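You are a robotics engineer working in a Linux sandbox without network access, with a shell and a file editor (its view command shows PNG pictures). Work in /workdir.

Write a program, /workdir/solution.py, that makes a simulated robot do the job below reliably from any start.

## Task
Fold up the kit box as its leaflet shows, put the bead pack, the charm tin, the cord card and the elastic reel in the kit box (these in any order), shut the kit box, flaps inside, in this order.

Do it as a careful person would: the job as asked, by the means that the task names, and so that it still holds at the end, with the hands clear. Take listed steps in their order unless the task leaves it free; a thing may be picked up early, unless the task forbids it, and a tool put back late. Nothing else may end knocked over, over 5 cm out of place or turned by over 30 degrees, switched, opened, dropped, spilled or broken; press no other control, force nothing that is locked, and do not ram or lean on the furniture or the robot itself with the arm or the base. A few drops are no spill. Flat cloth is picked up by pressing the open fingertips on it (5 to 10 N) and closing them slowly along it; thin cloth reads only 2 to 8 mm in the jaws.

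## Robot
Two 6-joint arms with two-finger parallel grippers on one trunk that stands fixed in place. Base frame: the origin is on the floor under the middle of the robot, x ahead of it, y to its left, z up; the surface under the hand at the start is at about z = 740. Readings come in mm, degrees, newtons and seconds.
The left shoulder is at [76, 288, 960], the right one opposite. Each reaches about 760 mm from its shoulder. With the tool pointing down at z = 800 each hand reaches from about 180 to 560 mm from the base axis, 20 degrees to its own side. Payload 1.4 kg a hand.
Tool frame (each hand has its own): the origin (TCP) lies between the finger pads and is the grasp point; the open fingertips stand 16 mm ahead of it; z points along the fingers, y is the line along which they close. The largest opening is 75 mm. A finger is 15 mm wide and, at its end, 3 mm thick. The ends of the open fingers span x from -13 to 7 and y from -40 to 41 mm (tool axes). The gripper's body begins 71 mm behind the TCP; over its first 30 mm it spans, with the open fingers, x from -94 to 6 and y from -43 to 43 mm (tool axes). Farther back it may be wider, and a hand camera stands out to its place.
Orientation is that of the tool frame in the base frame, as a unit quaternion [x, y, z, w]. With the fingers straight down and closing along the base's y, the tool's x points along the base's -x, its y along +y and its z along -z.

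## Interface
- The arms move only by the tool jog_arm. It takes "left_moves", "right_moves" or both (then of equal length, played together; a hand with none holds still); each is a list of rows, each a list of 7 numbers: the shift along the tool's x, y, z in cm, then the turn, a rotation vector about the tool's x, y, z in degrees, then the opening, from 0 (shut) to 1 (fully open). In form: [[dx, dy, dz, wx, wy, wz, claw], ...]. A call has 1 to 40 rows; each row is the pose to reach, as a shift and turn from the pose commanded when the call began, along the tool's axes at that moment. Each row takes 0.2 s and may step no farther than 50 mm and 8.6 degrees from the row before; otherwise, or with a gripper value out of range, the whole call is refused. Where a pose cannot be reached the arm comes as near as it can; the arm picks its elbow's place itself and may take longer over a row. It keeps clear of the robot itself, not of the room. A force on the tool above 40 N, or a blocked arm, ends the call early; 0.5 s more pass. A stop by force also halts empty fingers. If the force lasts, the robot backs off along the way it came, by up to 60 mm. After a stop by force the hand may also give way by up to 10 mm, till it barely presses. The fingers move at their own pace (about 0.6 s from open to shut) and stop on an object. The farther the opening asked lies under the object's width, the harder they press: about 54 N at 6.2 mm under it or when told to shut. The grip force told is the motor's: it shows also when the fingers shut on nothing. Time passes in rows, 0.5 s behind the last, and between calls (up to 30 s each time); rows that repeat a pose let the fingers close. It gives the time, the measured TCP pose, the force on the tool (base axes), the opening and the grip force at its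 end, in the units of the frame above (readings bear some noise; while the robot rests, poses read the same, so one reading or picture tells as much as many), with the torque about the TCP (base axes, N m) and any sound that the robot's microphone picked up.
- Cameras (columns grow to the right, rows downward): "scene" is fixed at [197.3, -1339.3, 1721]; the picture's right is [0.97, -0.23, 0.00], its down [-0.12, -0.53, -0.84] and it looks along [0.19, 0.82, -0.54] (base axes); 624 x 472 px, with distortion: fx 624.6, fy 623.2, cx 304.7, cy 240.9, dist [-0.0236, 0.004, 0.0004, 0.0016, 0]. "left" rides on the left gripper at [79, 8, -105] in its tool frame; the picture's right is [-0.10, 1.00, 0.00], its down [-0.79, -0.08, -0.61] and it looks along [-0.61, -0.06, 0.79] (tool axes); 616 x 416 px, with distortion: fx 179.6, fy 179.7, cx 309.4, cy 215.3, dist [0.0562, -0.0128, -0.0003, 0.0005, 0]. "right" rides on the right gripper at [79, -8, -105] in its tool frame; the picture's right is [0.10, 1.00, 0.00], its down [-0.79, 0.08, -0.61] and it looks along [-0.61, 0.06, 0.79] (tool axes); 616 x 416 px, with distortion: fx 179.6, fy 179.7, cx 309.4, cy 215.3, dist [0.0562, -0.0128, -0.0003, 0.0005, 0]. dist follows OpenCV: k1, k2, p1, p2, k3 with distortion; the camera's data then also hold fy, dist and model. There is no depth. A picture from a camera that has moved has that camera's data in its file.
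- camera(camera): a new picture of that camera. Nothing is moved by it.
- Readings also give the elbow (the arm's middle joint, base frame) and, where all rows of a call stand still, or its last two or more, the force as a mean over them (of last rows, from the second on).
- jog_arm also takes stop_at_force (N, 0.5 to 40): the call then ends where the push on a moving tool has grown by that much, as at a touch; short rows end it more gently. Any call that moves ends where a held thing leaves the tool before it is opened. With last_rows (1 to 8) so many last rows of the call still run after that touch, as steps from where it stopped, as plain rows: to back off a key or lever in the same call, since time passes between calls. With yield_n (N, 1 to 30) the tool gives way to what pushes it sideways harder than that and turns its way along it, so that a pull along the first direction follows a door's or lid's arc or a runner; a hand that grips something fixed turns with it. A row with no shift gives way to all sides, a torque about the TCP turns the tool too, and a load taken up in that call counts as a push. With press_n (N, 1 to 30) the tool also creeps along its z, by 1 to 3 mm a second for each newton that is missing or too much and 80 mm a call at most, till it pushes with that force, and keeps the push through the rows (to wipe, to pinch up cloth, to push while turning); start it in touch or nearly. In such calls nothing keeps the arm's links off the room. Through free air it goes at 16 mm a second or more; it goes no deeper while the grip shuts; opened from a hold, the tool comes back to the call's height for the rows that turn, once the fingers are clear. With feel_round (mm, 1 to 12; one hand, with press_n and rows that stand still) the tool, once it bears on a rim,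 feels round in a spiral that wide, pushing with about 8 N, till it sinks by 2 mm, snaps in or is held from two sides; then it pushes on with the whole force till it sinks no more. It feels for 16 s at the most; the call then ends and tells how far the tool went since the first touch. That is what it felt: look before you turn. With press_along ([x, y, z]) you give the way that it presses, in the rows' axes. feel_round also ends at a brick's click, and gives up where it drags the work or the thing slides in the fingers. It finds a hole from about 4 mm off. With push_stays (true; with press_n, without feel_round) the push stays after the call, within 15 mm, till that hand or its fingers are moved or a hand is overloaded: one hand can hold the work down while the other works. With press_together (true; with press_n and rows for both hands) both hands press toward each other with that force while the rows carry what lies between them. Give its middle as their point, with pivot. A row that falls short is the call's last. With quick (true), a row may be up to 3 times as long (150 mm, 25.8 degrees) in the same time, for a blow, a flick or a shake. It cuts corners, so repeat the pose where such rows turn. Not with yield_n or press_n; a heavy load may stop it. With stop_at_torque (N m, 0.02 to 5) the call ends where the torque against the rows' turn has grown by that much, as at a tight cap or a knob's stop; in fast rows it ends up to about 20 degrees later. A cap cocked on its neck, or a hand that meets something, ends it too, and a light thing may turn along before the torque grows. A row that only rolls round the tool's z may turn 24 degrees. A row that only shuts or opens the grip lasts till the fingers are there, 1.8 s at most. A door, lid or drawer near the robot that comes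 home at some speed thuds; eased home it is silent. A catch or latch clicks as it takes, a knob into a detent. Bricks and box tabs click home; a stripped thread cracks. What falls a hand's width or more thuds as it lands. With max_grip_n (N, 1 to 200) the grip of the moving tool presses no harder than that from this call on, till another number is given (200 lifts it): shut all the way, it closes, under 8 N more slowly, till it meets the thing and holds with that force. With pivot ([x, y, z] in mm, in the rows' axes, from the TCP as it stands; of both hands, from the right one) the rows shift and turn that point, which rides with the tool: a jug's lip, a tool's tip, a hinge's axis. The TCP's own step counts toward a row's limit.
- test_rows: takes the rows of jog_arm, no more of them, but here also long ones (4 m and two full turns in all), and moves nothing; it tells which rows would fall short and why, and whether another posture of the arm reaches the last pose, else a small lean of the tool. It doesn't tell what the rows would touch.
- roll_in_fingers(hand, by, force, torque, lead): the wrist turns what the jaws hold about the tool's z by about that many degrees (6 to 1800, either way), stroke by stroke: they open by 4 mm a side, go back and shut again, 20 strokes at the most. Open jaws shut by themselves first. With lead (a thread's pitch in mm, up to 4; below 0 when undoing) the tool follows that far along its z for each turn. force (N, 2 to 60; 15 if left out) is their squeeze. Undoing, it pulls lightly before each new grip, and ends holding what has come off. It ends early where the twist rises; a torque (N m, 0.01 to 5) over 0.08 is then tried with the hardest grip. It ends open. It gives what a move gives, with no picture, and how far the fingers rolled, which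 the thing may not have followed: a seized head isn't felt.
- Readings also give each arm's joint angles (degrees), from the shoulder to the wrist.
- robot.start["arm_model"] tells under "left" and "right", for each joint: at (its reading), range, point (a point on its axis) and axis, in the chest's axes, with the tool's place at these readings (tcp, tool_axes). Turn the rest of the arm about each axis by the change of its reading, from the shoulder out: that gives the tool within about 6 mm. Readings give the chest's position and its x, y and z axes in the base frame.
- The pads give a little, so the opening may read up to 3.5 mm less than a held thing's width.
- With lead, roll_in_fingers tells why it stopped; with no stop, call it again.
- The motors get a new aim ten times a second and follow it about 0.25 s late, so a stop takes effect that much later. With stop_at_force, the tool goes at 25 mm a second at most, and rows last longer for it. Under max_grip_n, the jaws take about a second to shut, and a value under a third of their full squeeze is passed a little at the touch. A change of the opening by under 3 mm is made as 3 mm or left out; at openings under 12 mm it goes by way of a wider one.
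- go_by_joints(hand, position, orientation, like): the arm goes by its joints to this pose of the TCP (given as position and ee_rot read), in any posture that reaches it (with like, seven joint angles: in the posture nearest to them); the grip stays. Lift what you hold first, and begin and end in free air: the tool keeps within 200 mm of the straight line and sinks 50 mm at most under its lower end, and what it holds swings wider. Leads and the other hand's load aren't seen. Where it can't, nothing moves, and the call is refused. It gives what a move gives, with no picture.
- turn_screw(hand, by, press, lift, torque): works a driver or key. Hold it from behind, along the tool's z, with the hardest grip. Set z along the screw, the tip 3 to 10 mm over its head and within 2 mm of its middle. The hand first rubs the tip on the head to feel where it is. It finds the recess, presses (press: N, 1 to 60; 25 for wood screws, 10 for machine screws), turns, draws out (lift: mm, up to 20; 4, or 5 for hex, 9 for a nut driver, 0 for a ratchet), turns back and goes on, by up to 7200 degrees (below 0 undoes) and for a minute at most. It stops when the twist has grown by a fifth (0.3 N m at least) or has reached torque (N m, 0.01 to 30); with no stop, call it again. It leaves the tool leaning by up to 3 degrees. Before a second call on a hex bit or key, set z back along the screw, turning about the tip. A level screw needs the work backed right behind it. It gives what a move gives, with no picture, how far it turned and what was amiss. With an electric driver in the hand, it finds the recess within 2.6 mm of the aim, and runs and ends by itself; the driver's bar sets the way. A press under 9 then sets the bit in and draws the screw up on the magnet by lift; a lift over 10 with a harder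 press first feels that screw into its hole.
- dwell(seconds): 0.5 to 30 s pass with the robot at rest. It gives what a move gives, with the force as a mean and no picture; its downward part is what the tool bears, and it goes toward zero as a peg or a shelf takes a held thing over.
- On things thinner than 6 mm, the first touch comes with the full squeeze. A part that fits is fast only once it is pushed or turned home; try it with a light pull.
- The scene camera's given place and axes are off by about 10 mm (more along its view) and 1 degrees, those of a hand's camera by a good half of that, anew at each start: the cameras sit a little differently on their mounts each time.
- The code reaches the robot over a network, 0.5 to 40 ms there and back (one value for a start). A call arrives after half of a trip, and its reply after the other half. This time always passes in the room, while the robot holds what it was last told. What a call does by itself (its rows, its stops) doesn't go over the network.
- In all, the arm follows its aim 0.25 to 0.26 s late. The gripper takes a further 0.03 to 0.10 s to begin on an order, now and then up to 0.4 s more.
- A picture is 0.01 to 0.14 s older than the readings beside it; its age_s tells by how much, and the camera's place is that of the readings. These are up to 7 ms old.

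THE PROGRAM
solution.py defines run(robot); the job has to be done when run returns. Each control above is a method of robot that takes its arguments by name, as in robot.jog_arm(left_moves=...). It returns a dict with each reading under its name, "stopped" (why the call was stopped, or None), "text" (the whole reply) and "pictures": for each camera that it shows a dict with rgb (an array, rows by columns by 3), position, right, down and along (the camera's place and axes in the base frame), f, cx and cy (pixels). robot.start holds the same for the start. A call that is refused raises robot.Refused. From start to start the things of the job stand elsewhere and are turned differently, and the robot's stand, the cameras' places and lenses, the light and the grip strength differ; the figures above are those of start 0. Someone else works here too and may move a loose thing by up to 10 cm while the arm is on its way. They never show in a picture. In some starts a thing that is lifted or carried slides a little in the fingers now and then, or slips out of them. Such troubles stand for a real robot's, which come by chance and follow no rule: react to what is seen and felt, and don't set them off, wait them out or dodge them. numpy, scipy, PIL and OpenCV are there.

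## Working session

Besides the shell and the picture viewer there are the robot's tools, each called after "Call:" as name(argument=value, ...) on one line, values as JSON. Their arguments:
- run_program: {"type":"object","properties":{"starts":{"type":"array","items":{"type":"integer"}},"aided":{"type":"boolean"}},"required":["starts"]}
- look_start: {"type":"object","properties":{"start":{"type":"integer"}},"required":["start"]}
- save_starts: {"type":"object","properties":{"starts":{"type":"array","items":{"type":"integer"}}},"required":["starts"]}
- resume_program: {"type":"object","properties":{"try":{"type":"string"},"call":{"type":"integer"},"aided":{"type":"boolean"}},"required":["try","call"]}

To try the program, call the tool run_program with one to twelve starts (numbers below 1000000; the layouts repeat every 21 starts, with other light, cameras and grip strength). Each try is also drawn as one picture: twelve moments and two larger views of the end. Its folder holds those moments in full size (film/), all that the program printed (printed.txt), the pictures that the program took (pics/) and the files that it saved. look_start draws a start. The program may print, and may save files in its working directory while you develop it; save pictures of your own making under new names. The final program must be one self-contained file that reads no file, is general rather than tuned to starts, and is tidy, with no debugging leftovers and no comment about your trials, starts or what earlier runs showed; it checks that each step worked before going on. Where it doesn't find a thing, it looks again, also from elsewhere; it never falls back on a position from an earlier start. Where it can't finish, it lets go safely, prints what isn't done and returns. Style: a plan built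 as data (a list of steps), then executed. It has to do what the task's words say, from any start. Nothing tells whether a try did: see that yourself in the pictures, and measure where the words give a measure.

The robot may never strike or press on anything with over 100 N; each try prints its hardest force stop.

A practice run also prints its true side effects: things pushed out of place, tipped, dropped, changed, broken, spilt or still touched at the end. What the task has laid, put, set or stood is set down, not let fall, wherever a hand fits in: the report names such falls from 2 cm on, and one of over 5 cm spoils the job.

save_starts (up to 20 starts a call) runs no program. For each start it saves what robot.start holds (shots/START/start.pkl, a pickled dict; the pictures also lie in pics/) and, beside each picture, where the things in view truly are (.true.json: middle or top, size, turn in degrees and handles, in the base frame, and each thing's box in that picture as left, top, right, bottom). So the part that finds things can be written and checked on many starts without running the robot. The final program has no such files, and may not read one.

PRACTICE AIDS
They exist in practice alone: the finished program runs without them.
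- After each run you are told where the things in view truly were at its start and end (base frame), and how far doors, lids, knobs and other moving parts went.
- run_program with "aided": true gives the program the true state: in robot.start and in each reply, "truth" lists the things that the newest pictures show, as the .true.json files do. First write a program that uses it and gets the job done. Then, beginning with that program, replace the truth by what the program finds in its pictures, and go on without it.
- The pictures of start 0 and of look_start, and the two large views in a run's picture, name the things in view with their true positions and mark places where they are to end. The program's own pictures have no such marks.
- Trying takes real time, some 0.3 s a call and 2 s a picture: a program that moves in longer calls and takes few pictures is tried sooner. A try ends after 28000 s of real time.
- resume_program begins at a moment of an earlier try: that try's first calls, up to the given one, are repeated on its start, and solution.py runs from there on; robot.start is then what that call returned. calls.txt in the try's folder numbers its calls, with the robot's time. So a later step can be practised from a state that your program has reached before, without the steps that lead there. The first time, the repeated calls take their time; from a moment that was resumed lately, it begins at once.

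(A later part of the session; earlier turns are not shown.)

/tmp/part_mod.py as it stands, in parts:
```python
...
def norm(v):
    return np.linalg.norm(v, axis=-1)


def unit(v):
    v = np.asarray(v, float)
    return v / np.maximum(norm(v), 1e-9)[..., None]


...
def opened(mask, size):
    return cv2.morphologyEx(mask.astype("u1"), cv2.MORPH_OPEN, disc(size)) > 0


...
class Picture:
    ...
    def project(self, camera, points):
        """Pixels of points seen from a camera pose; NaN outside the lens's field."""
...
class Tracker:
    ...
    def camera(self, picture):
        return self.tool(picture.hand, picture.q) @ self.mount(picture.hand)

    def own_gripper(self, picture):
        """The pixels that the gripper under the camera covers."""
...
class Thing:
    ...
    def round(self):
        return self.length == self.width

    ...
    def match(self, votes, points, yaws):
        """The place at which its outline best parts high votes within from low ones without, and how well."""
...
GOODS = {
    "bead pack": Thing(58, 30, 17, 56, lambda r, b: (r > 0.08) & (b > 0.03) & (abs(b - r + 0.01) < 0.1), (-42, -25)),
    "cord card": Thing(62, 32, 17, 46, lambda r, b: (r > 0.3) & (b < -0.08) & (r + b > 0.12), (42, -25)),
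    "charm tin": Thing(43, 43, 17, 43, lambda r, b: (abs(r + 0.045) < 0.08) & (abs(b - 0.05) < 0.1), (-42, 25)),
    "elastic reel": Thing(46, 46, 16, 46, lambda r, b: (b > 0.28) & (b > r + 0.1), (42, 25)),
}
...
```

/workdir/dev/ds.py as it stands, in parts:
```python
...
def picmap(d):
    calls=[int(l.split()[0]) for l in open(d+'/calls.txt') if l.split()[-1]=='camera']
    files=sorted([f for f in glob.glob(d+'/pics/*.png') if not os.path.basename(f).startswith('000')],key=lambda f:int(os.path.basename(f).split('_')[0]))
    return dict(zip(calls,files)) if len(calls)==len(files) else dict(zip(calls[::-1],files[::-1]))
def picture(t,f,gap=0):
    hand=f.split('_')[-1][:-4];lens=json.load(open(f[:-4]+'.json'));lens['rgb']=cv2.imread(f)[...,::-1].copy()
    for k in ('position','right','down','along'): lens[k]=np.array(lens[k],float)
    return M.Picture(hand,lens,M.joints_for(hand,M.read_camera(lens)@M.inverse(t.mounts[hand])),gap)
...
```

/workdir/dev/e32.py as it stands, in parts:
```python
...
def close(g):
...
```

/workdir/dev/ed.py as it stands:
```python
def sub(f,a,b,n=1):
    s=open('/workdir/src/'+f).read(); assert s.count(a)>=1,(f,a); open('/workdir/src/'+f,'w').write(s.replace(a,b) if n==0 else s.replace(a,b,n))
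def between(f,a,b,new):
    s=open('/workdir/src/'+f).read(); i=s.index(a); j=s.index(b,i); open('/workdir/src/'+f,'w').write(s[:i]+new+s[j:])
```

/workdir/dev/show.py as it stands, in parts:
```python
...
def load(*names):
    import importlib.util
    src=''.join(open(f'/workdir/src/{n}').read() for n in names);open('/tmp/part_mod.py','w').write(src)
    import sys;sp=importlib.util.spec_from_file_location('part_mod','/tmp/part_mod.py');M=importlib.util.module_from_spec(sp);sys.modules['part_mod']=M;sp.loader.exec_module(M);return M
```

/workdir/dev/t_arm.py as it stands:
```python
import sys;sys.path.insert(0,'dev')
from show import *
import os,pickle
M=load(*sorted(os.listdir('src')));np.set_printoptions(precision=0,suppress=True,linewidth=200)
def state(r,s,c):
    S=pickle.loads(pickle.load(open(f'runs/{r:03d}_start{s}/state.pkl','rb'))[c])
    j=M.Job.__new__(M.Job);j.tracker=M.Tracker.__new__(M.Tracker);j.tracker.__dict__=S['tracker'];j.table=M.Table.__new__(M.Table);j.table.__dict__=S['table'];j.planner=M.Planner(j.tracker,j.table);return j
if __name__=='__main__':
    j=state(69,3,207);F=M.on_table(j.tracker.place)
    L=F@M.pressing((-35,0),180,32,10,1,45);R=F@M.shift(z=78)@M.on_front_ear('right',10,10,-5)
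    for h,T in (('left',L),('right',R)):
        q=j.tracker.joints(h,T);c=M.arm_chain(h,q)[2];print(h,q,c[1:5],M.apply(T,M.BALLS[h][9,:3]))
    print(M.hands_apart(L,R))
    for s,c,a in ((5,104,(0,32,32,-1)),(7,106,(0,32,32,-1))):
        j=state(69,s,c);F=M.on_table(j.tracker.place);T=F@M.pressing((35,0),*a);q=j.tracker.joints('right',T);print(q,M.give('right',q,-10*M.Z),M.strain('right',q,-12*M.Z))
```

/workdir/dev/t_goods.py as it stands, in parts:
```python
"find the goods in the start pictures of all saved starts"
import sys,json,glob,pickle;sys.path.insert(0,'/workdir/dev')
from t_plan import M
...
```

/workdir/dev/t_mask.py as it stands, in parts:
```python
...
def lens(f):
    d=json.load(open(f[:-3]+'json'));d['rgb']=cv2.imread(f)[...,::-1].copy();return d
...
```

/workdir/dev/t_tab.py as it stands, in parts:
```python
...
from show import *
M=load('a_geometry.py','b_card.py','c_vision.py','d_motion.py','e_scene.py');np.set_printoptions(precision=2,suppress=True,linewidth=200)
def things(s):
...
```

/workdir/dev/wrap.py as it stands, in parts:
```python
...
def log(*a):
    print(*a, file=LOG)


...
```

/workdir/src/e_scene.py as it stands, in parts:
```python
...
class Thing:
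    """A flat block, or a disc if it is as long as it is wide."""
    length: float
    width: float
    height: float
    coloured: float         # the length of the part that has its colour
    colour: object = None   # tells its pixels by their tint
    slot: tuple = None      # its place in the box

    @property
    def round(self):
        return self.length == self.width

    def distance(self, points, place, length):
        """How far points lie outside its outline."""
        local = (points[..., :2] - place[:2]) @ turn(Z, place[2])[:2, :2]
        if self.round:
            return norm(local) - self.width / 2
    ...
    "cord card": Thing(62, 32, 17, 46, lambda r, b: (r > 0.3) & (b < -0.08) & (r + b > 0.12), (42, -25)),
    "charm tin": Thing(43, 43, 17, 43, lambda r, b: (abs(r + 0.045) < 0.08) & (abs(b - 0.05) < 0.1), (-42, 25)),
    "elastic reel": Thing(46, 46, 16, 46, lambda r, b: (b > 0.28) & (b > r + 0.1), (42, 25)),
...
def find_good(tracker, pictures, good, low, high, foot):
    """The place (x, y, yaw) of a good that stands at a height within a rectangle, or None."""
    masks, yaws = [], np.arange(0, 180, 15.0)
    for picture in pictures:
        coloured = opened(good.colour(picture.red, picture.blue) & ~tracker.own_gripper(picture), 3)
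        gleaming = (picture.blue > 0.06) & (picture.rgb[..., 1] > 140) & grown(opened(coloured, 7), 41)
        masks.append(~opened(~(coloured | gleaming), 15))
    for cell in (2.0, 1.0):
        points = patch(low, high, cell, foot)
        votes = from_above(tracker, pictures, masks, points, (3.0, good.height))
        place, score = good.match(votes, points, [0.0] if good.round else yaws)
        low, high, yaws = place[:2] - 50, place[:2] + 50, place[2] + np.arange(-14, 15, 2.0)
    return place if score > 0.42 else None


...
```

```bash
cd /workdir && ls runs/079_start136/pics | awk -F_ '$1+0>0' | grep png | tail -22 | tr '\n' ' '; cat dev/ds.py | head -40; cat dev/t_spot.py; cat dev/pic.py
```

```text
400_left.png 401_right.png 421_left.png 422_right.png 425_right.png 427_right.png 435_right.png 444_right.png 446_right.png 454_right.png 463_right.png 468_left.png 469_right.png 472_left.png 473_right.png 476_right.png 481_left.png 482_right.png 484_left.png 491_left.png 495_left.png 496_right.png "scan cases from run logs: tracker, pictures, ranges' names, true angles"
import sys,re,os,json,pickle,glob;sys.path.insert(0,'dev')
from t_arm import *
SH={"LS":"left side","RS":"right side","lfe":"left front ear","rfe":"right front ear","lbe":"left back ear","rbe":"right back ear","fw":"front wall","wt":"wall top","iw":"inner wall","bw":"back wall","lid":"lid","flap":"flap","lw":"left wing","rw":"right wing"}
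def picmap(d):
    calls=[int(l.split()[0]) for l in open(d+'/calls.txt') if l.split()[-1]=='camera']
    files=sorted([f for f in glob.glob(d+'/pics/*.png') if not os.path.basename(f).startswith('000')],key=lambda f:int(os.path.basename(f).split('_')[0]))
    return dict(zip(calls,files)) if len(calls)==len(files) else dict(zip(calls[::-1],files[::-1]))
def picture(t,f,gap=0):
    hand=f.split('_')[-1][:-4];lens=json.load(open(f[:-4]+'.json'));lens['rgb']=cv2.imread(f)[...,::-1].copy()
    for k in ('position','right','down','along'): lens[k]=np.array(lens[k],float)
    return M.Picture(hand,lens,M.joints_for(hand,M.read_camera(lens)@M.inverse(t.mounts[hand])),gap)
def cases(r,s):
    d=f'runs/{r:03d}_start{s}';P=picmap(d);S=pickle.load(open(d+'/state.pkl','rb'));true={};out=[];look=None
    for l in open(d+'/log.txt'):
        if l[0].isdigit():
            true.update({SH[n]:float(v) for n,v in re.findall(r' (\w+)=(-?\d+)',l) if n in SH})
        m=re.match(r'   look@(\d+) ok n(\d+) .*place\(([-\d,]+)\)',l)
        if m: look=int(m[1]),int(m[2]),list(map(float,m[3].split(',')))
        if l.startswith('   scanned') and look:
            got={SH[n]:(float(a),float(b)) for n,a,b in re.findall(r'(\w+)=(-?\d+)\((-?\d+)\)',l)}
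            true.update({n:b for n,(a,b) in got.items() if b>-90})
            c=min(S,key=lambda c:abs(c-look[0]+0.5));b=max([k for k in S if k<look[0]] or [c])
            out.append(dict(r=r,s=s,call=look[0],files=[P[k] for k in range(look[0]-look[1]+1,look[0]+1)],place=look[2],got=got,true=dict(true),snap=c,before=b))
    return out
def setup(c):
    j=state(c['r'],c['s'],c['snap']);t=j.tracker;t.expect_angles({n:c['true'].get(n,0) for n in M.CREASES},2.0)
    pics=[picture(t,f) for f in c['files']];t.expect_place(c['place'],4,2)
    for p in pics: t.move_on(p);t.update(p,list(c['got']))
    return t,pics
if __name__=='__main__':
    C=[c for r in (69,72) for d in sorted(glob.glob(f'runs/{r:03d}_start*')) if os.path.exists(d+'/state.pkl') for c in cases(r,int(d.split('start')[1]))]
    pickle.dump(C,open('dev/cases.pkl','wb'));print(len(C))
    for i,c in enumerate(C):
        if any(abs(a-b)>9 and b>-90 for a,b in c['got'].values()): print(i,c['r'],c['s'],c['call'],{n:v for n,v in c['got'].items()})
import sys;sys.path.insert(0,'dev')
from ds import *
out=[]
for d in [d for d in sorted(glob.glob(f'runs/{int(sys.argv[1]):03d}_start*')) if os.path.exists(d+'/state.pkl')]:
    s=int(d.split('start')[1]);P=picmap(d);S=sorted(pickle.load(open(d+'/state.pkl','rb')));n=0;seen=set()
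    for l in open(d+'/log.txt'):
        if l[0].isdigit(): n=int(l.split()[0]);who=l.split()[1]
        m=re.match(r'   spot (.*?) (None|[-\d,]+) true ([-\d,]+)',l)
        if m and n+1 in P and 'take' in who and n not in seen:
            seen.add(n);t=state(int(sys.argv[1]),s,max(k for k in S if k<=n)).tracker;p=picture(t,P[n+1],75);T=np.array(m[3].split(','),float)
            q=M.find_good(t,[p],M.GOODS[m[1]],T[:2]-60,T[:2]+60,6);old=None if m[2]=='None' else np.array(m[2].split(','),float)
            out.append((m[1],np.inf if old is None else M.norm(old[:2]-T[:2]),np.inf if q is None else M.norm(q[:2]-T[:2])))
for g in M.GOODS: print(g,*[np.sort([o[k] for o in out if o[0]==g])[-8:] for k in (1,2)])
"pic.py out files...: tile pictures (optionally crop x0,y0,x1,y1 and scale) into v/out.png"
import sys,cv2,numpy as np
a=sys.argv[2:];crop=None;sc=1;cols=2
while '=' in a[0]:
    k,v=a.pop(0).split('=')
    if k=='c': crop=list(map(int,v.split(',')))
    if k=='s': sc=float(v)
    if k=='n': cols=int(v)
I=[cv2.imread(f) for f in a]
if crop: I=[i[crop[1]:crop[3],crop[0]:crop[2]] for i in I]
I=[cv2.resize(i,None,fx=sc,fy=sc,interpolation=cv2.INTER_CUBIC if sc>1 else cv2.INTER_AREA) for i in I];h,w=I[0].shape[:2];I=[cv2.resize(i,(w,h)) for i in I]
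while len(I)%cols: I.append(I[0]*0)
cv2.imwrite(f'/workdir/v/{sys.argv[1]}.png',np.vstack([np.hstack(I[i:i+cols]) for i in range(0,len(I),cols)]))
```

```bash
cd /workdir && cat src/c_*.py
```

```text
# ---------------------------------------------------------------- pictures

MAT_TINT = np.array([-0.33, -0.17])     # how magenta and how warm the mat is


def read_tool(reply, hand):
    return pose(Rotation.from_quat(reply[f"{hand}_ee_rot"]).as_matrix(), reply[f"{hand}_position"])


def read_camera(data):
    axes = np.column_stack([data["right"], data["down"], data["along"]])
    return pose(Rotation.from_matrix(axes).as_matrix(), data["position"])


def disc(size):
    return cv2.getStructuringElement(cv2.MORPH_ELLIPSE, (size, size))


def opened(mask, size):
    return cv2.morphologyEx(mask.astype("u1"), cv2.MORPH_OPEN, disc(size)) > 0


def grown(mask, size):
    return cv2.dilate(mask.astype("u1"), disc(size)) > 0


def tint(rgb):
    """How magenta rather than green, and how warm rather than blue the pixels are."""
    red, green, blue = np.log(cv2.GaussianBlur(rgb, (0, 0), 0.8) + 4.0).transpose(2, 0, 1)
    return red + blue - 2 * green, red - blue


def balanced(rgb):
    """A picture as it would be in white light, to judge by the mat; sun and shade are evened out."""
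    magenta, warm = tint(rgb)
    mat = ((magenta < -0.22) & (abs(warm + 0.15) < 0.35) & (rgb[..., 1] > 60)).astype("f4")
    if mat.mean() < 0.02:
        return rgb
    magenta, overall = (np.median(layer[mat > 0]) for layer in (magenta, warm))
    near, warm = (cv2.blur(cv2.blur(layer, (61, 61)), (61, 61)) for layer in (mat, mat * warm))
    more_magenta, warmer = MAT_TINT[0] - magenta, MAT_TINT[1] - (warm + 0.02 * overall) / (near + 0.02)
    return rgb * np.exp(np.dstack([more_magenta + warmer, 0 * warmer, more_magenta - warmer]) / 2).astype("f4")


class Picture:
    """A hand camera's picture, sorted by colour."""

    def __init__(self, hand, lens, q, gap):
        self.hand, self.lens, self.q, self.gap = hand, lens, q, gap
        raw = cv2.GaussianBlur(np.asarray(lens["rgb"], "f4"), (0, 0), 0.6)
        self.rgb = rgb = balanced(raw)
        self.magenta = rgb[..., 0] + rgb[..., 2] - 2 * rgb[..., 1]
        magenta, warm = tint(rgb)
        self.red, self.blue = red, blue = (magenta + warm) / 2, (magenta - warm) / 2
        dark = rgb.max(-1) < 0.33 * np.percentile(rgb[..., 1], 80)
        bleached = (raw[..., 0] > 238) & (tint(raw)[0] > np.interp(raw[..., 1], [200, 245], [0.08, -0.015]))
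        self.pink = (red > 0.1) & (magenta > 0.15) & (blue > -0.07) & (warm > -0.08) & ~dark | bleached
        self.mat = (magenta < -0.19) & (abs(warm + 0.15) < 0.3) & ~dark
        grey = ~self.pink & ~self.mat & (warm < 0.16) | dark
        core = opened(grey, 11)
        self.hidden = grown(core | opened(grey, 5) & grown(core, 25), 5)
        self.glare = rgb.min(-1) > 205

    def contrast(self):
        """From 0 on plain surfaces to 1 at sharp edges and on the corrugation of cut card."""
        level = np.log(cv2.GaussianBlur(self.rgb, (0, 0), 0.5) + 10).mean(-1)
        detail = level - cv2.GaussianBlur(level, (0, 0), 1.5)
        return np.minimum(np.sqrt(cv2.GaussianBlur(detail ** 2, (0, 0), 1.2)) / 0.08, 1.0)

    def project(self, camera, points):
        """Pixels of points seen from a camera pose; NaN outside the lens's field."""
        local = (points - camera[:3, 3]) @ camera[:3, :3]
        depth = np.where(local[..., 2] > 5, local[..., 2], np.nan)
        x, y = local[..., 0] / depth, local[..., 1] / depth
        r2 = x * x + y * y
        k1, k2, p1, p2, k3 = self.lens["dist"]
        scale = np.where(r2 < 4.2, 1 + r2 * (k1 + r2 * (k2 + r2 * k3)), np.nan)
        u = x * scale + 2 * p1 * x * y + p2 * (r2 + 2 * x * x)
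        v = y * scale + p1 * (r2 + 2 * y * y) + 2 * p2 * x * y
        return np.stack([self.lens["f"] * u + self.lens["cx"], self.lens["fy"] * v + self.lens["cy"]], -1)

    def slopes(self, camera, points):
        """Pixels of points, and how they change per mm along x, y and z."""
        pixels = self.project(camera, points)
        return pixels, 10 * (self.project(camera, points[:, None] + 0.1 * np.eye(3)) - pixels[:, None])

    @staticmethod
    def sample(layer, pixels, outside=0.0, order=0):
        where = np.nan_to_num(pixels, nan=-9.0)
        return ndimage.map_coordinates(layer, [where[..., 1], where[..., 0]], order=order, cval=outside)

    def card_edges(self, pixels, normals, radius):
        """How far along each normal the pink card ends, within a radius; NaN where it does not."""
        offsets = np.arange(-radius - 3, radius + 3.01, 0.5)
        line = pixels[:, None] + normals[:, None] * offsets[:, None]
        level = self.sample(self.magenta, line, np.nan, order=1)
        pink, hidden = self.sample(self.pink, line), self.sample(self.hidden, line, 1)
        drop = np.nan_to_num(level[:, 5:-7] - level[:, 7:-5])
        inside, beyond = level[:, 2:-10], np.minimum(level[:, 8:-4], level[:, 10:-2])
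        valid = pink[:, 1:-11] & ~hidden[:, 6:-6] & ~hidden[:, 10:-2] & (beyond < 0.5 * inside)
        valid &= (drop >= np.roll(drop, 1, 1)) & (drop >= np.roll(drop, -1, 1)) & (drop > 5)
        valid[:, [0, -1]] = False
        offsets = offsets[6:-6]
        best = np.where(valid, np.minimum(drop, 14) * np.exp(-(offsets / radius) ** 2), 0).argmax(1)
        row, best = np.arange(len(best)), np.clip(best, 1, len(offsets) - 2)
        before, peak, after = (drop[row, best + k] for k in (-1, 0, 1))
        fine = np.clip(0.5 * (before - after) / (before - 2 * peak + after - 1e-6), -1, 1)
        return np.where(valid[row, best], offsets[best] + 0.5 * fine, np.nan)

    def fingertip(self, near, way):
        """The pixel of a dark fingertip that points along `way`, on a lighter ground, or None."""
        frame = np.array([[-way[1], way[0]], way])
        offsets = grid(np.arange(-26, 26, 0.5), np.arange(-30, 26, 0.5)).reshape(104, 112, 2)
        patch = self.sample(self.rgb[..., :2].max(-1), near + offsets @ frame, order=1)
        dark, light = np.percentile(patch[30:74, :16], 20), np.percentile(patch[:, -30:], 15)
        parts = ndimage.label(patch < (dark + light) / 2)[0]
        roots = parts[30:74, 4][parts[30:74, 4] > 0]
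        if light < 1.4 * dark or not len(roots):
            return None
        finger = offsets[parts == np.bincount(roots).argmax()]
        end = finger[:, 1].max()
        point = finger[finger[:, 1] > end - 2]
        if end > 22 or np.ptp(point[:, 0]) > 7:
            return None
        return near + np.array([point[:, 0].mean(), end]) @ frame


# ---------------------------------------------------------------- where things are

class Tracker:
    """A Kalman filter over the arms' errors, the box's place and its creases' angles.

    An arm truly stands at its readings plus fixed joint offsets plus offsets that
    drift with its posture, on a shifted shoulder; its camera sits off its mount.
    """
    OFFSET = {"left": slice(0, 6), "right": slice(21, 27)}
    DRIFT = {"left": slice(6, 12), "right": slice(27, 33)}
    BASE = {"left": slice(12, 15), "right": slice(33, 36)}
    MOUNT = {"left": slice(15, 21), "right": slice(36, 42)}
    PLACE, TILT, ANGLES = slice(42, 45), slice(45, 48), slice(48, 48 + len(CREASES))
    DRIFT_SPREAD = np.array([0.12, 0.15, 0.2, 0.3, 0.3, 0.3])

    def __init__(self, start):
        self.mounts = {h: inverse(read_tool(start, h)) @ read_camera(start["pictures"][h]) for h in HANDS}
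        self.posture = {h: joints_for(h, read_tool(start, h)) for h in HANDS}
        arm = [1.5, 1.5, 2, 3, 2, 2, *self.DRIFT_SPREAD, 12, 12, 6, 7, 7, 7, 1.2, 1.2, 1.2]
        self.x = np.zeros(self.ANGLES.stop)
        self.P = np.diag(np.square(2 * arm + [300, 300, 90] + [0.05] * 3 + [0.3] * len(CREASES)))

    @property
    def place(self):
        return self.x[self.PLACE].copy()

    @property
    def angles(self):
        return dict(zip(CREASES, self.x[self.ANGLES]))

    def forget(self, part, value, spread):
        index = np.arange(len(self.x))[part]
        self.x[index], self.P[index], self.P[:, index] = value, 0.0, 0.0
        self.P[index, index] = np.square(spread)

    def expect_place(self, place, mm=6.0, degrees=3.0):
        self.forget(self.PLACE, place, [mm, mm, degrees])

    def expect_angles(self, angles, spread=4.0):
        for name, angle in angles.items():
            self.forget(self.ANGLES.start + CREASES.index(name), angle, spread)

    def tool(self, hand, q):
        """The tool's true pose at these joint readings."""
        x = self.x
        return shift(*x[self.BASE[hand]]) @ tool_at(hand, q + x[self.OFFSET[hand]] + x[self.DRIFT[hand]])

    def joints(self, hand, T):
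        """The joint readings at which the tool truly has these poses."""
        x = self.x
        return joints_for(hand, shift(*-x[self.BASE[hand]]) @ T) - x[self.OFFSET[hand]] - x[self.DRIFT[hand]]

    def mount(self, hand):
        offset, angles = np.split(self.x[self.MOUNT[hand]], 2)
        return self.mounts[hand] @ pose(turn(unit(angles), norm(angles)), offset)

    def camera(self, picture):
        return self.tool(picture.hand, picture.q) @ self.mount(picture.hand)

    def own_gripper(self, picture):
        """The pixels that the gripper under the camera covers."""
        half = picture.gap / 2
        finger = [(x, half + y, z) for x, y, z in ((8, -2, 18), (8, 5, 18), (-8, -2, 18), (-8, 5, 18),
                                                   (8, -2, -71), (8, 26, -71), (-94, -2, -71), (-94, 26, -71))]
        mask = np.zeros(picture.mat.shape, "u1")
        for corners in (finger, np.array(finger) * (1, -1, 1), grid((-96, 12), (-46, 46), (-62, -101))):
            pixels = picture.project(self.mount(picture.hand), np.array(corners, float))
            cv2.fillConvexPoly(mask, cv2.convexHull(pixels[np.isfinite(pixels[:, 0])].astype("i4")), 1)
        return mask > 0

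    def box(self):
        lift, nod, roll = self.x[self.TILT]
        return on_table(self.place) @ pose(turn(X, nod) @ turn(Y, roll), lift * Z)

    def panels(self, angles=None):
        return self.box() @ np.array(list(fold({**self.angles, **(angles or {})}).values()))

    def outline(self, picture, places, chosen):
        """The rim points of chosen panels at which the picture should show the pink ending."""
        camera = self.camera(picture)
        eye, keep = camera[:3, 3], chosen[RIM_OWNER]
        owners, cut = RIM_OWNER[keep], RIM_CUT[keep]
        points = carried(places, owners, RIM_POINT[keep])
        outward = np.einsum("nij,nj->ni", places[owners, :3, :3], RIM_NORMAL[keep])
        facing = places[owners, :3, 2]
        facing = facing * np.sign(((eye - points) * facing).sum(1))[:, None]
        points = points + HALF_CARD * facing
        pixels, slopes = picture.slopes(camera, points)
        along = np.einsum("ni,nij->nj", np.cross(outward, facing), slopes)
        normals = unit(along[:, ::-1] * (1, -1))
        gradient = np.einsum("nij,nj->ni", slopes, normals)
        sense = np.sign((gradient * outward).sum(1))[:, None]
        normals, gradient = normals * sense, gradient * sense
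        aside = 2.5 * gradient / np.square(gradient).sum(1)[:, None]
        rays = np.nan_to_num(points - eye + np.array([0 * aside, -aside, aside, 5 * outward]))
        at, inner, outer, beside = first_card(places, eye, rays.reshape(-1, 3)).reshape(4, -1)
        stripe = cut & (-2 * HALF_CARD * (gradient * facing).sum(1) > 1.3)
        slit = abs(beside - 1) < 0.03
        seen = (at > 0.985) & np.isfinite(inner) & (np.isinf(outer) | stripe) & ~slit
        seen &= ((gradient * outward).sum(1) > 0.2) & ~picture.sample(picture.hidden, pixels, 1)
        weights = np.minimum(norm(along), 1.0)
        return [a[seen] for a in (owners, points, pixels, normals, gradient, weights)]

    def sensitivity(self, picture, points, gradient, owners=None):
        """How each measurement along a gradient changes with each state."""
        hand, x = picture.hand, self.x
        J = np.zeros((len(points), len(x)))

        def turning(centres, axes):
            return np.radians(np.cross(points, gradient) @ axes.T - gradient @ np.cross(axes, centres).T)

        camera = self.camera(picture)
        J[:, self.MOUNT[hand]] = -np.hstack([gradient @ camera[:3, :3], turning(camera[:3, 3], camera[:3, :3].T)])
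        if owners is not None:
            *_, centres, axes = arm_chain(hand, picture.q + x[self.OFFSET[hand]] + x[self.DRIFT[hand]])
            J[:, self.OFFSET[hand]] = J[:, self.DRIFT[hand]] = -turning(centres + x[self.BASE[hand]], axes)
            J[:, self.BASE[hand]] = -gradient
            box, places = self.box(), self.panels()[1:]
            nod, roll, yaw = turning(box[:3, 3], box[:3, :3].T).T
            J[:, self.PLACE] = np.column_stack([gradient[:, :2], yaw])
            J[:, self.TILT] = np.column_stack([gradient[:, 2], nod, roll])
            hinges = np.array([apply(T, PANELS[name].hinge) for name, T in zip(CREASES, places)])
            axes = np.array([T[:3, :3] @ PANELS[name].axis for name, T in zip(CREASES, places)])
            J[:, self.ANGLES] = turning(hinges, axes) * MOVED_BY[owners]
        return J

    def correct(self, prior, J, misses, weights):
        """One Gauss-Newton step from the present state; gives the covariance after it."""
        known = np.linalg.inv(self.P)
        P = np.linalg.inv(known + J.T @ (J * weights[:, None]))
        self.x = self.x + P @ (J.T @ (weights * misses) + known @ (prior - self.x))
        return P

    def use_fingertips(self, picture):
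        """Correct the camera's mount by where the open fingers' points show."""
        hand = picture.hand
        local = APEX + np.outer([-1, 1], Y) * (picture.gap / 2 + 1.7)
        tool = self.tool(hand, picture.q)
        points = apply(tool, local)
        pixels, slopes = picture.slopes(self.camera(picture), points)
        found = [picture.fingertip(at, unit(tool[:3, 2] @ slope)) for at, slope in zip(pixels, slopes)]
        if any(pixel is None for pixel in found):
            return False
        J = self.sensitivity(picture, np.repeat(points, 2, 0), slopes.transpose(0, 2, 1).reshape(4, 3))
        misses = (np.array(found) - pixels).ravel()
        if misses @ np.linalg.solve(J @ self.P @ J.T + np.eye(4), misses) > 20:
            return False
        self.P = self.correct(self.x, J, misses, np.full(4, 1.0))
        return True

    def move_on(self, picture, load=0.0):
        """Let the drifting offsets fade with the change of posture, and loosen under a load."""
        hand = picture.hand
        keep = np.exp(-norm(picture.q - self.posture[hand]) / 60 - 0.02)
        self.posture[hand], part = picture.q, self.DRIFT[hand]
        self.x[part] *= keep
        self.P[part] *= keep
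        self.P[:, part] *= keep
        self.P[part, part] += np.diag(self.DRIFT_SPREAD ** 2 * (1 - keep ** 2 + (load / 4) ** 2))

    def fit(self, picture, chosen, prior, radii):
        """Fit the chosen panels' outline; gives the covariance, and how much of the outline was met."""
        P, met, expected = self.P, 0.0, 0.0
        for radius in radii:
            owners, points, pixels, normals, gradient, weights = self.outline(picture, self.panels(), chosen)
            misses = picture.card_edges(pixels, normals, radius)
            found = np.isfinite(misses)
            met, expected = weights[abs(misses) < 1.5].sum(), weights.sum()
            if found.sum() < 12:
                break
            J = self.sensitivity(picture, points[found], gradient[found], owners[found])
            begin, left = self.x, misses[found]
            for scale in np.array([0.6, 0.3, 0.15]) * radius:
                scale = max(scale, 0.7)
                trust = weights[found] / (1 + (left / scale) ** 2) ** 2 / (2.0 * scale) ** 2
                self.x = begin
                P = self.correct(prior, J, misses[found], trust)
                left = misses[found] - J @ (self.x - begin)
        return P, met, expected

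    def in_sight(self, picture, places, chosen):
        """The pixels that the chosen panels cover, points along their cut edges, and each one's share of an edge."""
        camera, keep = self.camera(picture), chosen[RIM_OWNER]
        eye, owners, tangents = camera[:3, 3], RIM_OWNER[keep], np.cross(RIM_NORMAL[keep], Z)
        points, ahead = (carried(places, owners, RIM_POINT[keep] + step) for step in (0, tangents))
        pixels = picture.project(camera, points)
        shares = np.minimum(norm(picture.project(camera, ahead) - pixels), 1.0)
        shown, covered = np.isfinite(shares), np.zeros(picture.mat.shape, "u1")
        for owner in np.unique(owners[shown]):
            cv2.fillConvexPoly(covered, cv2.convexHull(pixels[shown & (owners == owner)].round().astype("i4")), 1)
        shown &= RIM_CUT[keep] & (first_card(places, eye, points - eye) > 0.96)
        return covered > 0, pixels[shown], shares[shown]

    def agreement(self, picture, creases, trials):
        """How well the picture bears out each trial of angles for some creases, as the log of a likelihood.

        What counts is pink where panels would be and sharp contrast along their edges, unless the rest explains it.
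        """
        chosen, rest = hung_on(creases), self.panels()
        rest[chosen] = shift(z=-TABLE)
        covered, pixels, _ = self.in_sight(picture, rest, ~chosen)
        faces = (1.0 * picture.pink - picture.mat) * ~grown(covered, 7) / 128
        edges, scores = (0.75 * picture.contrast() - 0.45) * ~opened(picture.hidden & ~picture.glare, 15), []
        for pixel in pixels.round().astype(int).tolist():
            cv2.circle(edges, pixel, 4, 0.0, -1)
        for trial in trials:
            covered, pixels, shares = self.in_sight(picture, self.panels(dict(zip(creases, trial))), chosen)
            scores.append(faces[covered].sum() + shares @ picture.sample(edges, pixels, order=1))
        return np.array(scores)

    def overlap(self, picture, places):
        """How well the box covers the picture's pink at each of these places."""
        panels = np.array(list(fold(self.angles).values()))
        inside = carried(panels, FACE_OWNER, FACE_POINT)[::6]
        around = carried(panels, RIM_OWNER, RIM_POINT + 10 * RIM_NORMAL)[RIM_CUT][::4]
        eye = apply(inverse(self.box()), self.camera(picture)[:3, 3])
        around = around[np.isinf(first_card(panels, eye, around - eye))]
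        votes = np.where(picture.pink, 1.0, np.where(picture.hidden, 0.0, -1.0)).astype("f4")
        votes, scores = cv2.GaussianBlur(votes, (0, 0), 2), []
        points = np.vstack([inside, around])
        weights = np.r_[np.ones(len(inside)), np.full(len(around), -0.6)]
        for some in np.array_split(places, len(places) // 2000 + 1):
            frames = on_table(some)
            world = points @ frames[:, :3, :3].transpose(0, 2, 1) + frames[:, None, :3, 3]
            scores.append(picture.sample(votes, picture.project(self.camera(picture), world)) @ weights)
        return np.concatenate(scores)

    def candidates(self, pictures, mm, degrees):
        """Places round the believed one at which the box could lie, the likeliest first."""
        def scored(centre, span, step, arc, notch):
            across = np.arange(-span, span + 1, step)
            places = centre + grid(across, across, np.arange(-arc, arc + 1, notch))
            return places[np.argsort(-sum(self.overlap(picture, places) for picture in pictures))]

        places = scored(self.place, mm, 16, degrees, 8)
        for _ in range(4):
            if len(places):
                yield scored(places[0], 16, 4, 8, 2)[0]
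                places = places[(abs(wrap(places[:, 2] - places[0, 2])) > 30) | (norm(places - places[0]) > 60)]

    def update(self, picture, unknown=(), begin=None):
        """Take in a picture, leaving out what hangs on creases of unknown angle; False if it does not fit."""
        chosen, prior = ~hung_on(unknown), self.x.copy()
        if begin is not None:
            self.x[self.PLACE] = begin
        P, met, expected = self.fit(picture, chosen, prior, (20, 12, 7, 4, 3, 3))
        self.last_fit = met, expected
        if met < max(20, 0.55 * expected):
            self.x = prior
            return False
        self.P = P
        return True
```

```bash
cd /workdir && cat > /tmp/t.py <<'EOF'
import sys;sys.path.insert(0,'dev')
from ds import *
d='runs/079_start136';P=picmap(d);t=state(79,136,414).tracker;rows=[]
for c in (418,430):
    p=picture(t,P[c],75);g=M.GOODS['charm tin']
    m=M.opened(g.colour(p.red,p.blue)&~t.own_gripper(p),3)
    px=p.project(t.camera(p),np.array([[468,-190,763.]]))[0].round().astype(int);print(P[c],px,np.round(100*p.red[px[1],px[0]]),np.round(100*p.blue[px[1],px[0]]),p.rgb[px[1],px[0]],p.lens['rgb'][px[1],px[0]])
    o=p.rgb.clip(0,255).astype('u1').copy();o[m]=(255,0,0)
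    rows.append(np.hstack([p.lens['rgb'],o]))
cv2.imwrite('v/a.png',np.vstack(rows[:1])[...,::-1])
EOF
python3 /tmp/t.py
```

```text
runs/079_start136/pics/463_right.png [309 138] -9.0 6.0 [182. 199. 213.] [222 209 201]
runs/079_start136/pics/476_right.png [307 138] -9.0 5.0 [171. 188. 198.] [196 185 174]
```

View /workdir/v/a.png

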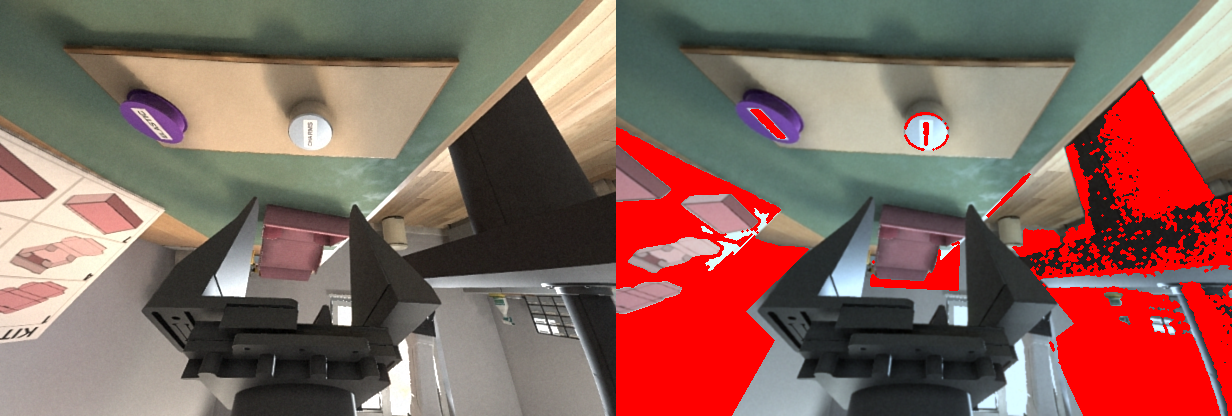

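```bash
cd /workdir && cat > dev/t_tin.py <<'EOF'
"close views of goods from logs -> dev/close.pkl: (run,start,call,name,file,true place,snapshot)"
import sys;sys.path.insert(0,'dev')
from ds import *
def collect(runs):
    out=[]
    for r in runs:
      for d in [d for d in sorted(glob.glob(f'runs/{r:03d}_start*')) if os.path.exists(d+'/state.pkl')]:
        s=int(d.split('start')[1]);P=picmap(d);S=sorted(pickle.load(open(d+'/state.pkl','rb')));n=0;seen=set()
        for l in open(d+'/log.txt'):
            if l[0].isdigit(): n=int(l.split()[0]);who=l.split()[1]
            m=re.match(r'   spot (.*?) (None|[-\d,]+) true ([-\d,]+)',l)
            if m and n+1 in P and 'take' in who and n not in seen:
                seen.add(n);out.append((r,s,n,m[1],P[n+1],np.array(m[3].split(','),float),max(k for k in S if k<=n)))
    return out
if __name__=='__main__':
    C=collect(map(int,sys.argv[1:]));pickle.dump(C,open('dev/close.pkl','wb'));print(len(C))
    tiles=[];seen=set()
    for r,s,n,name,f,T,c in C:
        if name!='charm tin' or (r,s) in seen: continue
        seen.add((r,s));t=state(r,s,c).tracker;p=picture(t,f,75)
        u,v=p.project(t.camera(p),np.array([[*T[:2],757.]]))[0].round().astype(int)
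        cut=lambda a:cv2.getRectSubPix(np.clip(a,0,255).astype('u1'),(84,84),(float(u),float(v)))
        w=128+(p.red-p.blue)*300;m=128+(p.red+p.blue)*300
        tiles.append(np.vstack([cut(p.rgb),cut(np.dstack([w]*3)),cut(np.dstack([m]*3))]))
    while len(tiles)%12: tiles.append(tiles[0]*0)
    cv2.imwrite('v/a.png',np.vstack([np.hstack(tiles[i:i+12]) for i in range(0,len(tiles),12)])[...,::-1])
EOF
python3 dev/t_tin.py 72 73 79
```

```text
196
```

View /workdir/v/a.png

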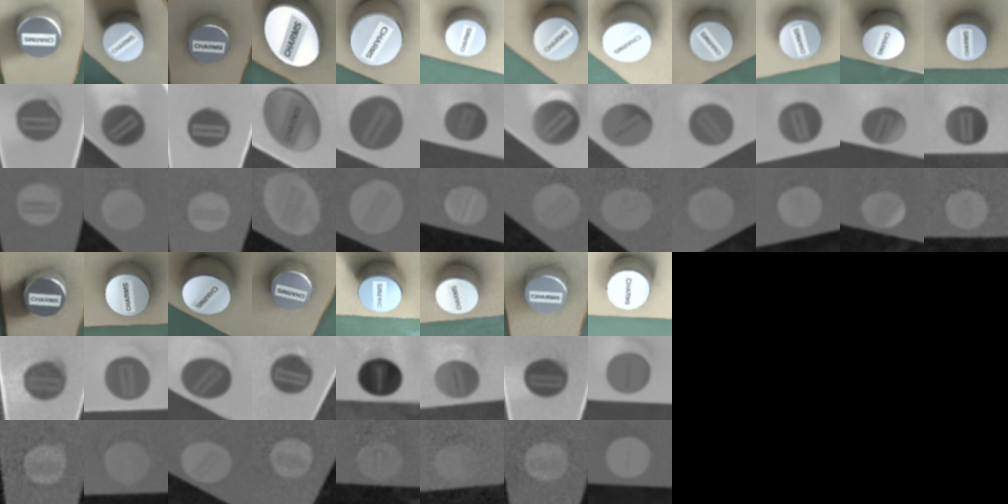

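```bash
cd /workdir && cat dev/t_goods.py | head -30; cat > dev/t_close.py <<'EOF'
import sys;sys.path.insert(0,'dev')
from ds import *
np.set_printoptions(precision=1)
names=sys.argv[1:] or list(M.GOODS)
sc=[];old=M.Thing.match
def match(s,*a):
    r=old(s,*a);sc.append(r[1]);return r
M.Thing.match=match
for g in names:
    g=[n for n in M.GOODS if g in n][0];E=[]
    for r,s,n,name,f,T,c in pickle.load(open('dev/close.pkl','rb')):
        if name!=g: continue
        t=state(r,s,c).tracker;p=picture(t,f,75);q=M.find_good(t,[p],M.GOODS[g],T[:2]-130,T[:2]+130,6)
        u=M.unit(T[:2]-t.camera(p)[:2,3])
        E.append([np.nan,np.nan,sc[-1]] if q is None else [(q[:2]-T[:2])@u,u[0]*(q[1]-T[1])-u[1]*(q[0]-T[0]),sc[-1]])
        if q is None or M.norm(q[:2]-T[:2])>10: print('  ',r,s,n,f,E[-1])
    E=np.array(E);print(g,len(E),'away/aside mean',np.nanmean(E[:,:2],0),'sd',np.nanstd(E[:,:2],0),'lowest scores',np.sort(100*E[:,2])[:6])
EOF
python3 dev/t_close.py; python3 - <<'EOF'
import sys; sys.path.insert(0,'/workdir/dev')
from ed import *
sub('e_scene.py','''    slot: tuple = None      # its place in the box
''','''    slot: tuple = None      # its place in the box
    lowest: float = 3.0     # the colour shows from this height up; shiny sides mirror what is round them
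''')
sub('e_scene.py','lambda r, b: (abs(r + 0.045) < 0.08) & (abs(b - 0.05) < 0.1), (-42, 25))','lambda r, b: (r < b + 0.02) & (abs(r + b + 0.02) < 0.15), (-42, 25), 17)')
sub('e_scene.py','(3.0, good.height)','(good.lowest, good.height)')
EOF
python3 dev/t_close.py tin
```

```text
"find the goods in the start pictures of all saved starts"
import sys,json,glob,pickle;sys.path.insert(0,'/workdir/dev')
from t_plan import M
import cv2,numpy as np
def one(d):
    s=int(d[6:]);S=pickle.load(open(d+'/start.pkl','rb'));t=M.Tracker(S);T={}
    for c in('scene','left','right'):
        j=json.load(open(f'{d}/pics/000_{c}.true.json'));j=j['things'] if isinstance(j,dict) else j
        T.update({x['name']:x for x in j})
    b=T['kit box'];t.expect_place((*b['centre'][:2],b['yaw']),2,1);P=[]
    for h in M.HANDS:
        p=M.Picture(h,S['pictures'][h],M.joints_for(h,M.read_tool(S,h)),75);t.use_fingertips(p)
        if t.update(p,(),next(t.candidates([p],48,16))): P.append(p)
    out=[]
    for n,g in M.GOODS.items():
        c=np.array(T[n]['centre']);Q=[p for p in P if np.isfinite(x:=p.project(t.camera(p),c)).all() and not p.sample(M.grown(t.own_gripper(p),25),x[None],1)[0]]
        if Q:
            q=M.find_good(t,Q,g,c[:2]-100,c[:2]+100,6);out.append((s,n,np.inf if q is None else M.norm(q[:2]-c[:2])))
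    return out
if __name__=='__main__':
    from multiprocessing import Pool
    with Pool(2) as P: R=sum(P.map(one,sorted(glob.glob('shots/*'))),[])
    for n in M.GOODS: A=[r for r in R if r[1]==n];print(n,len(A),[(r[0],round(float(r[2]),0)) for r in A if r[2]>25])
   72 7 544 runs/072_start7/pics/595_right.png [np.float64(-9.566188769721645), np.float64(-3.533841029538748), np.float64(0.9184900755510095)]
   72 7 546 runs/072_start7/pics/597_right.png [np.float64(-13.478712695204713), np.float64(-3.784746237216873), np.float64(0.8839763012363173)]
   73 106 418 runs/073_start106/pics/462_right.png [np.float64(-7.54942114949578), np.float64(-7.211535225425017), np.float64(0.9379298682704139)]
   73 121 605 runs/073_start121/pics/657_right.png [np.float64(-11.771880336393682), np.float64(-2.534330946350096), np.float64(0.8885284296693762)]
   73 121 663 runs/073_start121/pics/717_right.png [np.float64(-10.295321633957286), np.float64(-0.07970227958529019), np.float64(0.9039212277501729)]
   79 141 385 runs/079_start141/pics/428_right.png [np.float64(-9.872729113022427), np.float64(-2.9204828129744946), np.float64(0.9050196056754413)]
   79 141 387 runs/079_start141/pics/430_right.png [np.float64(-14.226270168508009), np.float64(-3.951358891902779), np.float64(0.8610112688934907)]
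bead pack 57 away/aside mean [-4.3 -0.9] sd [4.  3.1] lowest scores [76.9 79.9 81.3 81.8 84.3 84.7]
   73 106 434 runs/073_start106/pics/479_right.png [np.float64(-8.887948190973933), np.float64(-4.690882321542844), np.float64(0.7195431555697014)]
   73 106 436 runs/073_start106/pics/481_right.png [np.float64(-10.058328540323394), np.float64(-4.563992438087059), np.float64(0.6877917757167751)]
   73 118 434 runs/073_start118/pics/481_right.png [np.float64(-12.218266425895642), np.float64(-3.565664811200194), np.float64(0.7348773467167216)]
   73 118 436 runs/073_start118/pics/483_right.png [np.float64(-12.39324884686649), np.float64(-2.8995487613838113), np.float64(0.720874900631528)]
cord card 43 away/aside mean [-4.  -1.6] sd [3.4 1.8] lowest scores [67.8 68.3 68.8 69.4 69.9 70. ]
   73 106 451 runs/073_start106/pics/497_right.png [np.float64(-2.4785014915950363), np.float64(10.141845510367487), np.float64(0.7852695543998838)]
   73 106 453 runs/073_start106/pics/499_right.png [np.float64(-1.7985620766920865), np.float64(11.034725844183217), np.float64(0.6403267662264608)]
   79 133 434 runs/079_start133/pics/482_right.png [np.float64(78.32084684298006), np.float64(108.34595031563691), np.float64(0.5136739201795884)]
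   79 136 417 runs/079_start136/pics/463_right.png [nan, nan, np.float64(0.12949429777459978)]
   79 136 429 runs/079_start136/pics/476_right.png [nan, nan, np.float64(0.13443358271214428)]
charm tin 51 away/aside mean [2.1 2.5] sd [11.4 15.6] lowest scores [12.9 13.4 48.7 51.4 53.6 58.8]
   72 10 547 runs/072_start10/pics/599_right.png [np.float64(-10.31572157734645), np.float64(-3.096108579922357), np.float64(0.941946933050749)]
   72 8 424 runs/072_start8/pics/471_right.png [np.float64(-10.929361098569004), np.float64(-2.35564555421365), np.float64(0.9236641407124668)]
   73 106 471 runs/073_start106/pics/517_right.png [np.float64(-9.787459773735655), np.float64(5.4042234573994445), np.float64(0.7797015726229537)]
   79 128 493 runs/079_start128/pics/542_right.png [np.float64(-12.950602210488622), np.float64(4.157150753302947), np.float64(0.8177417691180292)]
   79 135 503 runs/079_start135/pics/551_right.png [np.float64(-10.416661877933215), np.float64(-6.963702701926099), np.float64(0.9359855473610198)]
   79 135 505 runs/079_start135/pics/553_right.png [np.float64(-13.52535224577811), np.float64(-7.004630370520995), np.float64(0.915696817809561)]
elastic reel 45 away/aside mean [-4.7 -1.5] sd [4.  2.4] lowest scores [69.5 74.1 78.  81.8 82.5 84. ]
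   72 8 407 runs/072_start8/pics/453_right.png [np.float64(-9.864834258781462), np.float64(4.322620159899735), np.float64(0.9413265670257217)]
   73 106 451 runs/073_start106/pics/497_right.png [np.float64(-5.526229935177899), np.float64(9.298429044927087), np.float64(0.9357008257173972)]
   73 106 453 runs/073_start106/pics/499_right.png [np.float64(-6.816008565026097), np.float64(10.126303730458162), np.float64(0.7401690405716742)]
   79 141 429 runs/079_start141/pics/474_right.png [np.float64(-11.150921646074837), np.float64(-0.8105223273295175), np.float64(0.9025577363506235)]
charm tin 51 away/aside mean [-3.9  0.1] sd [2.7 3.1] lowest scores [74.  90.2 90.3 90.7 91.1 91.4]
```

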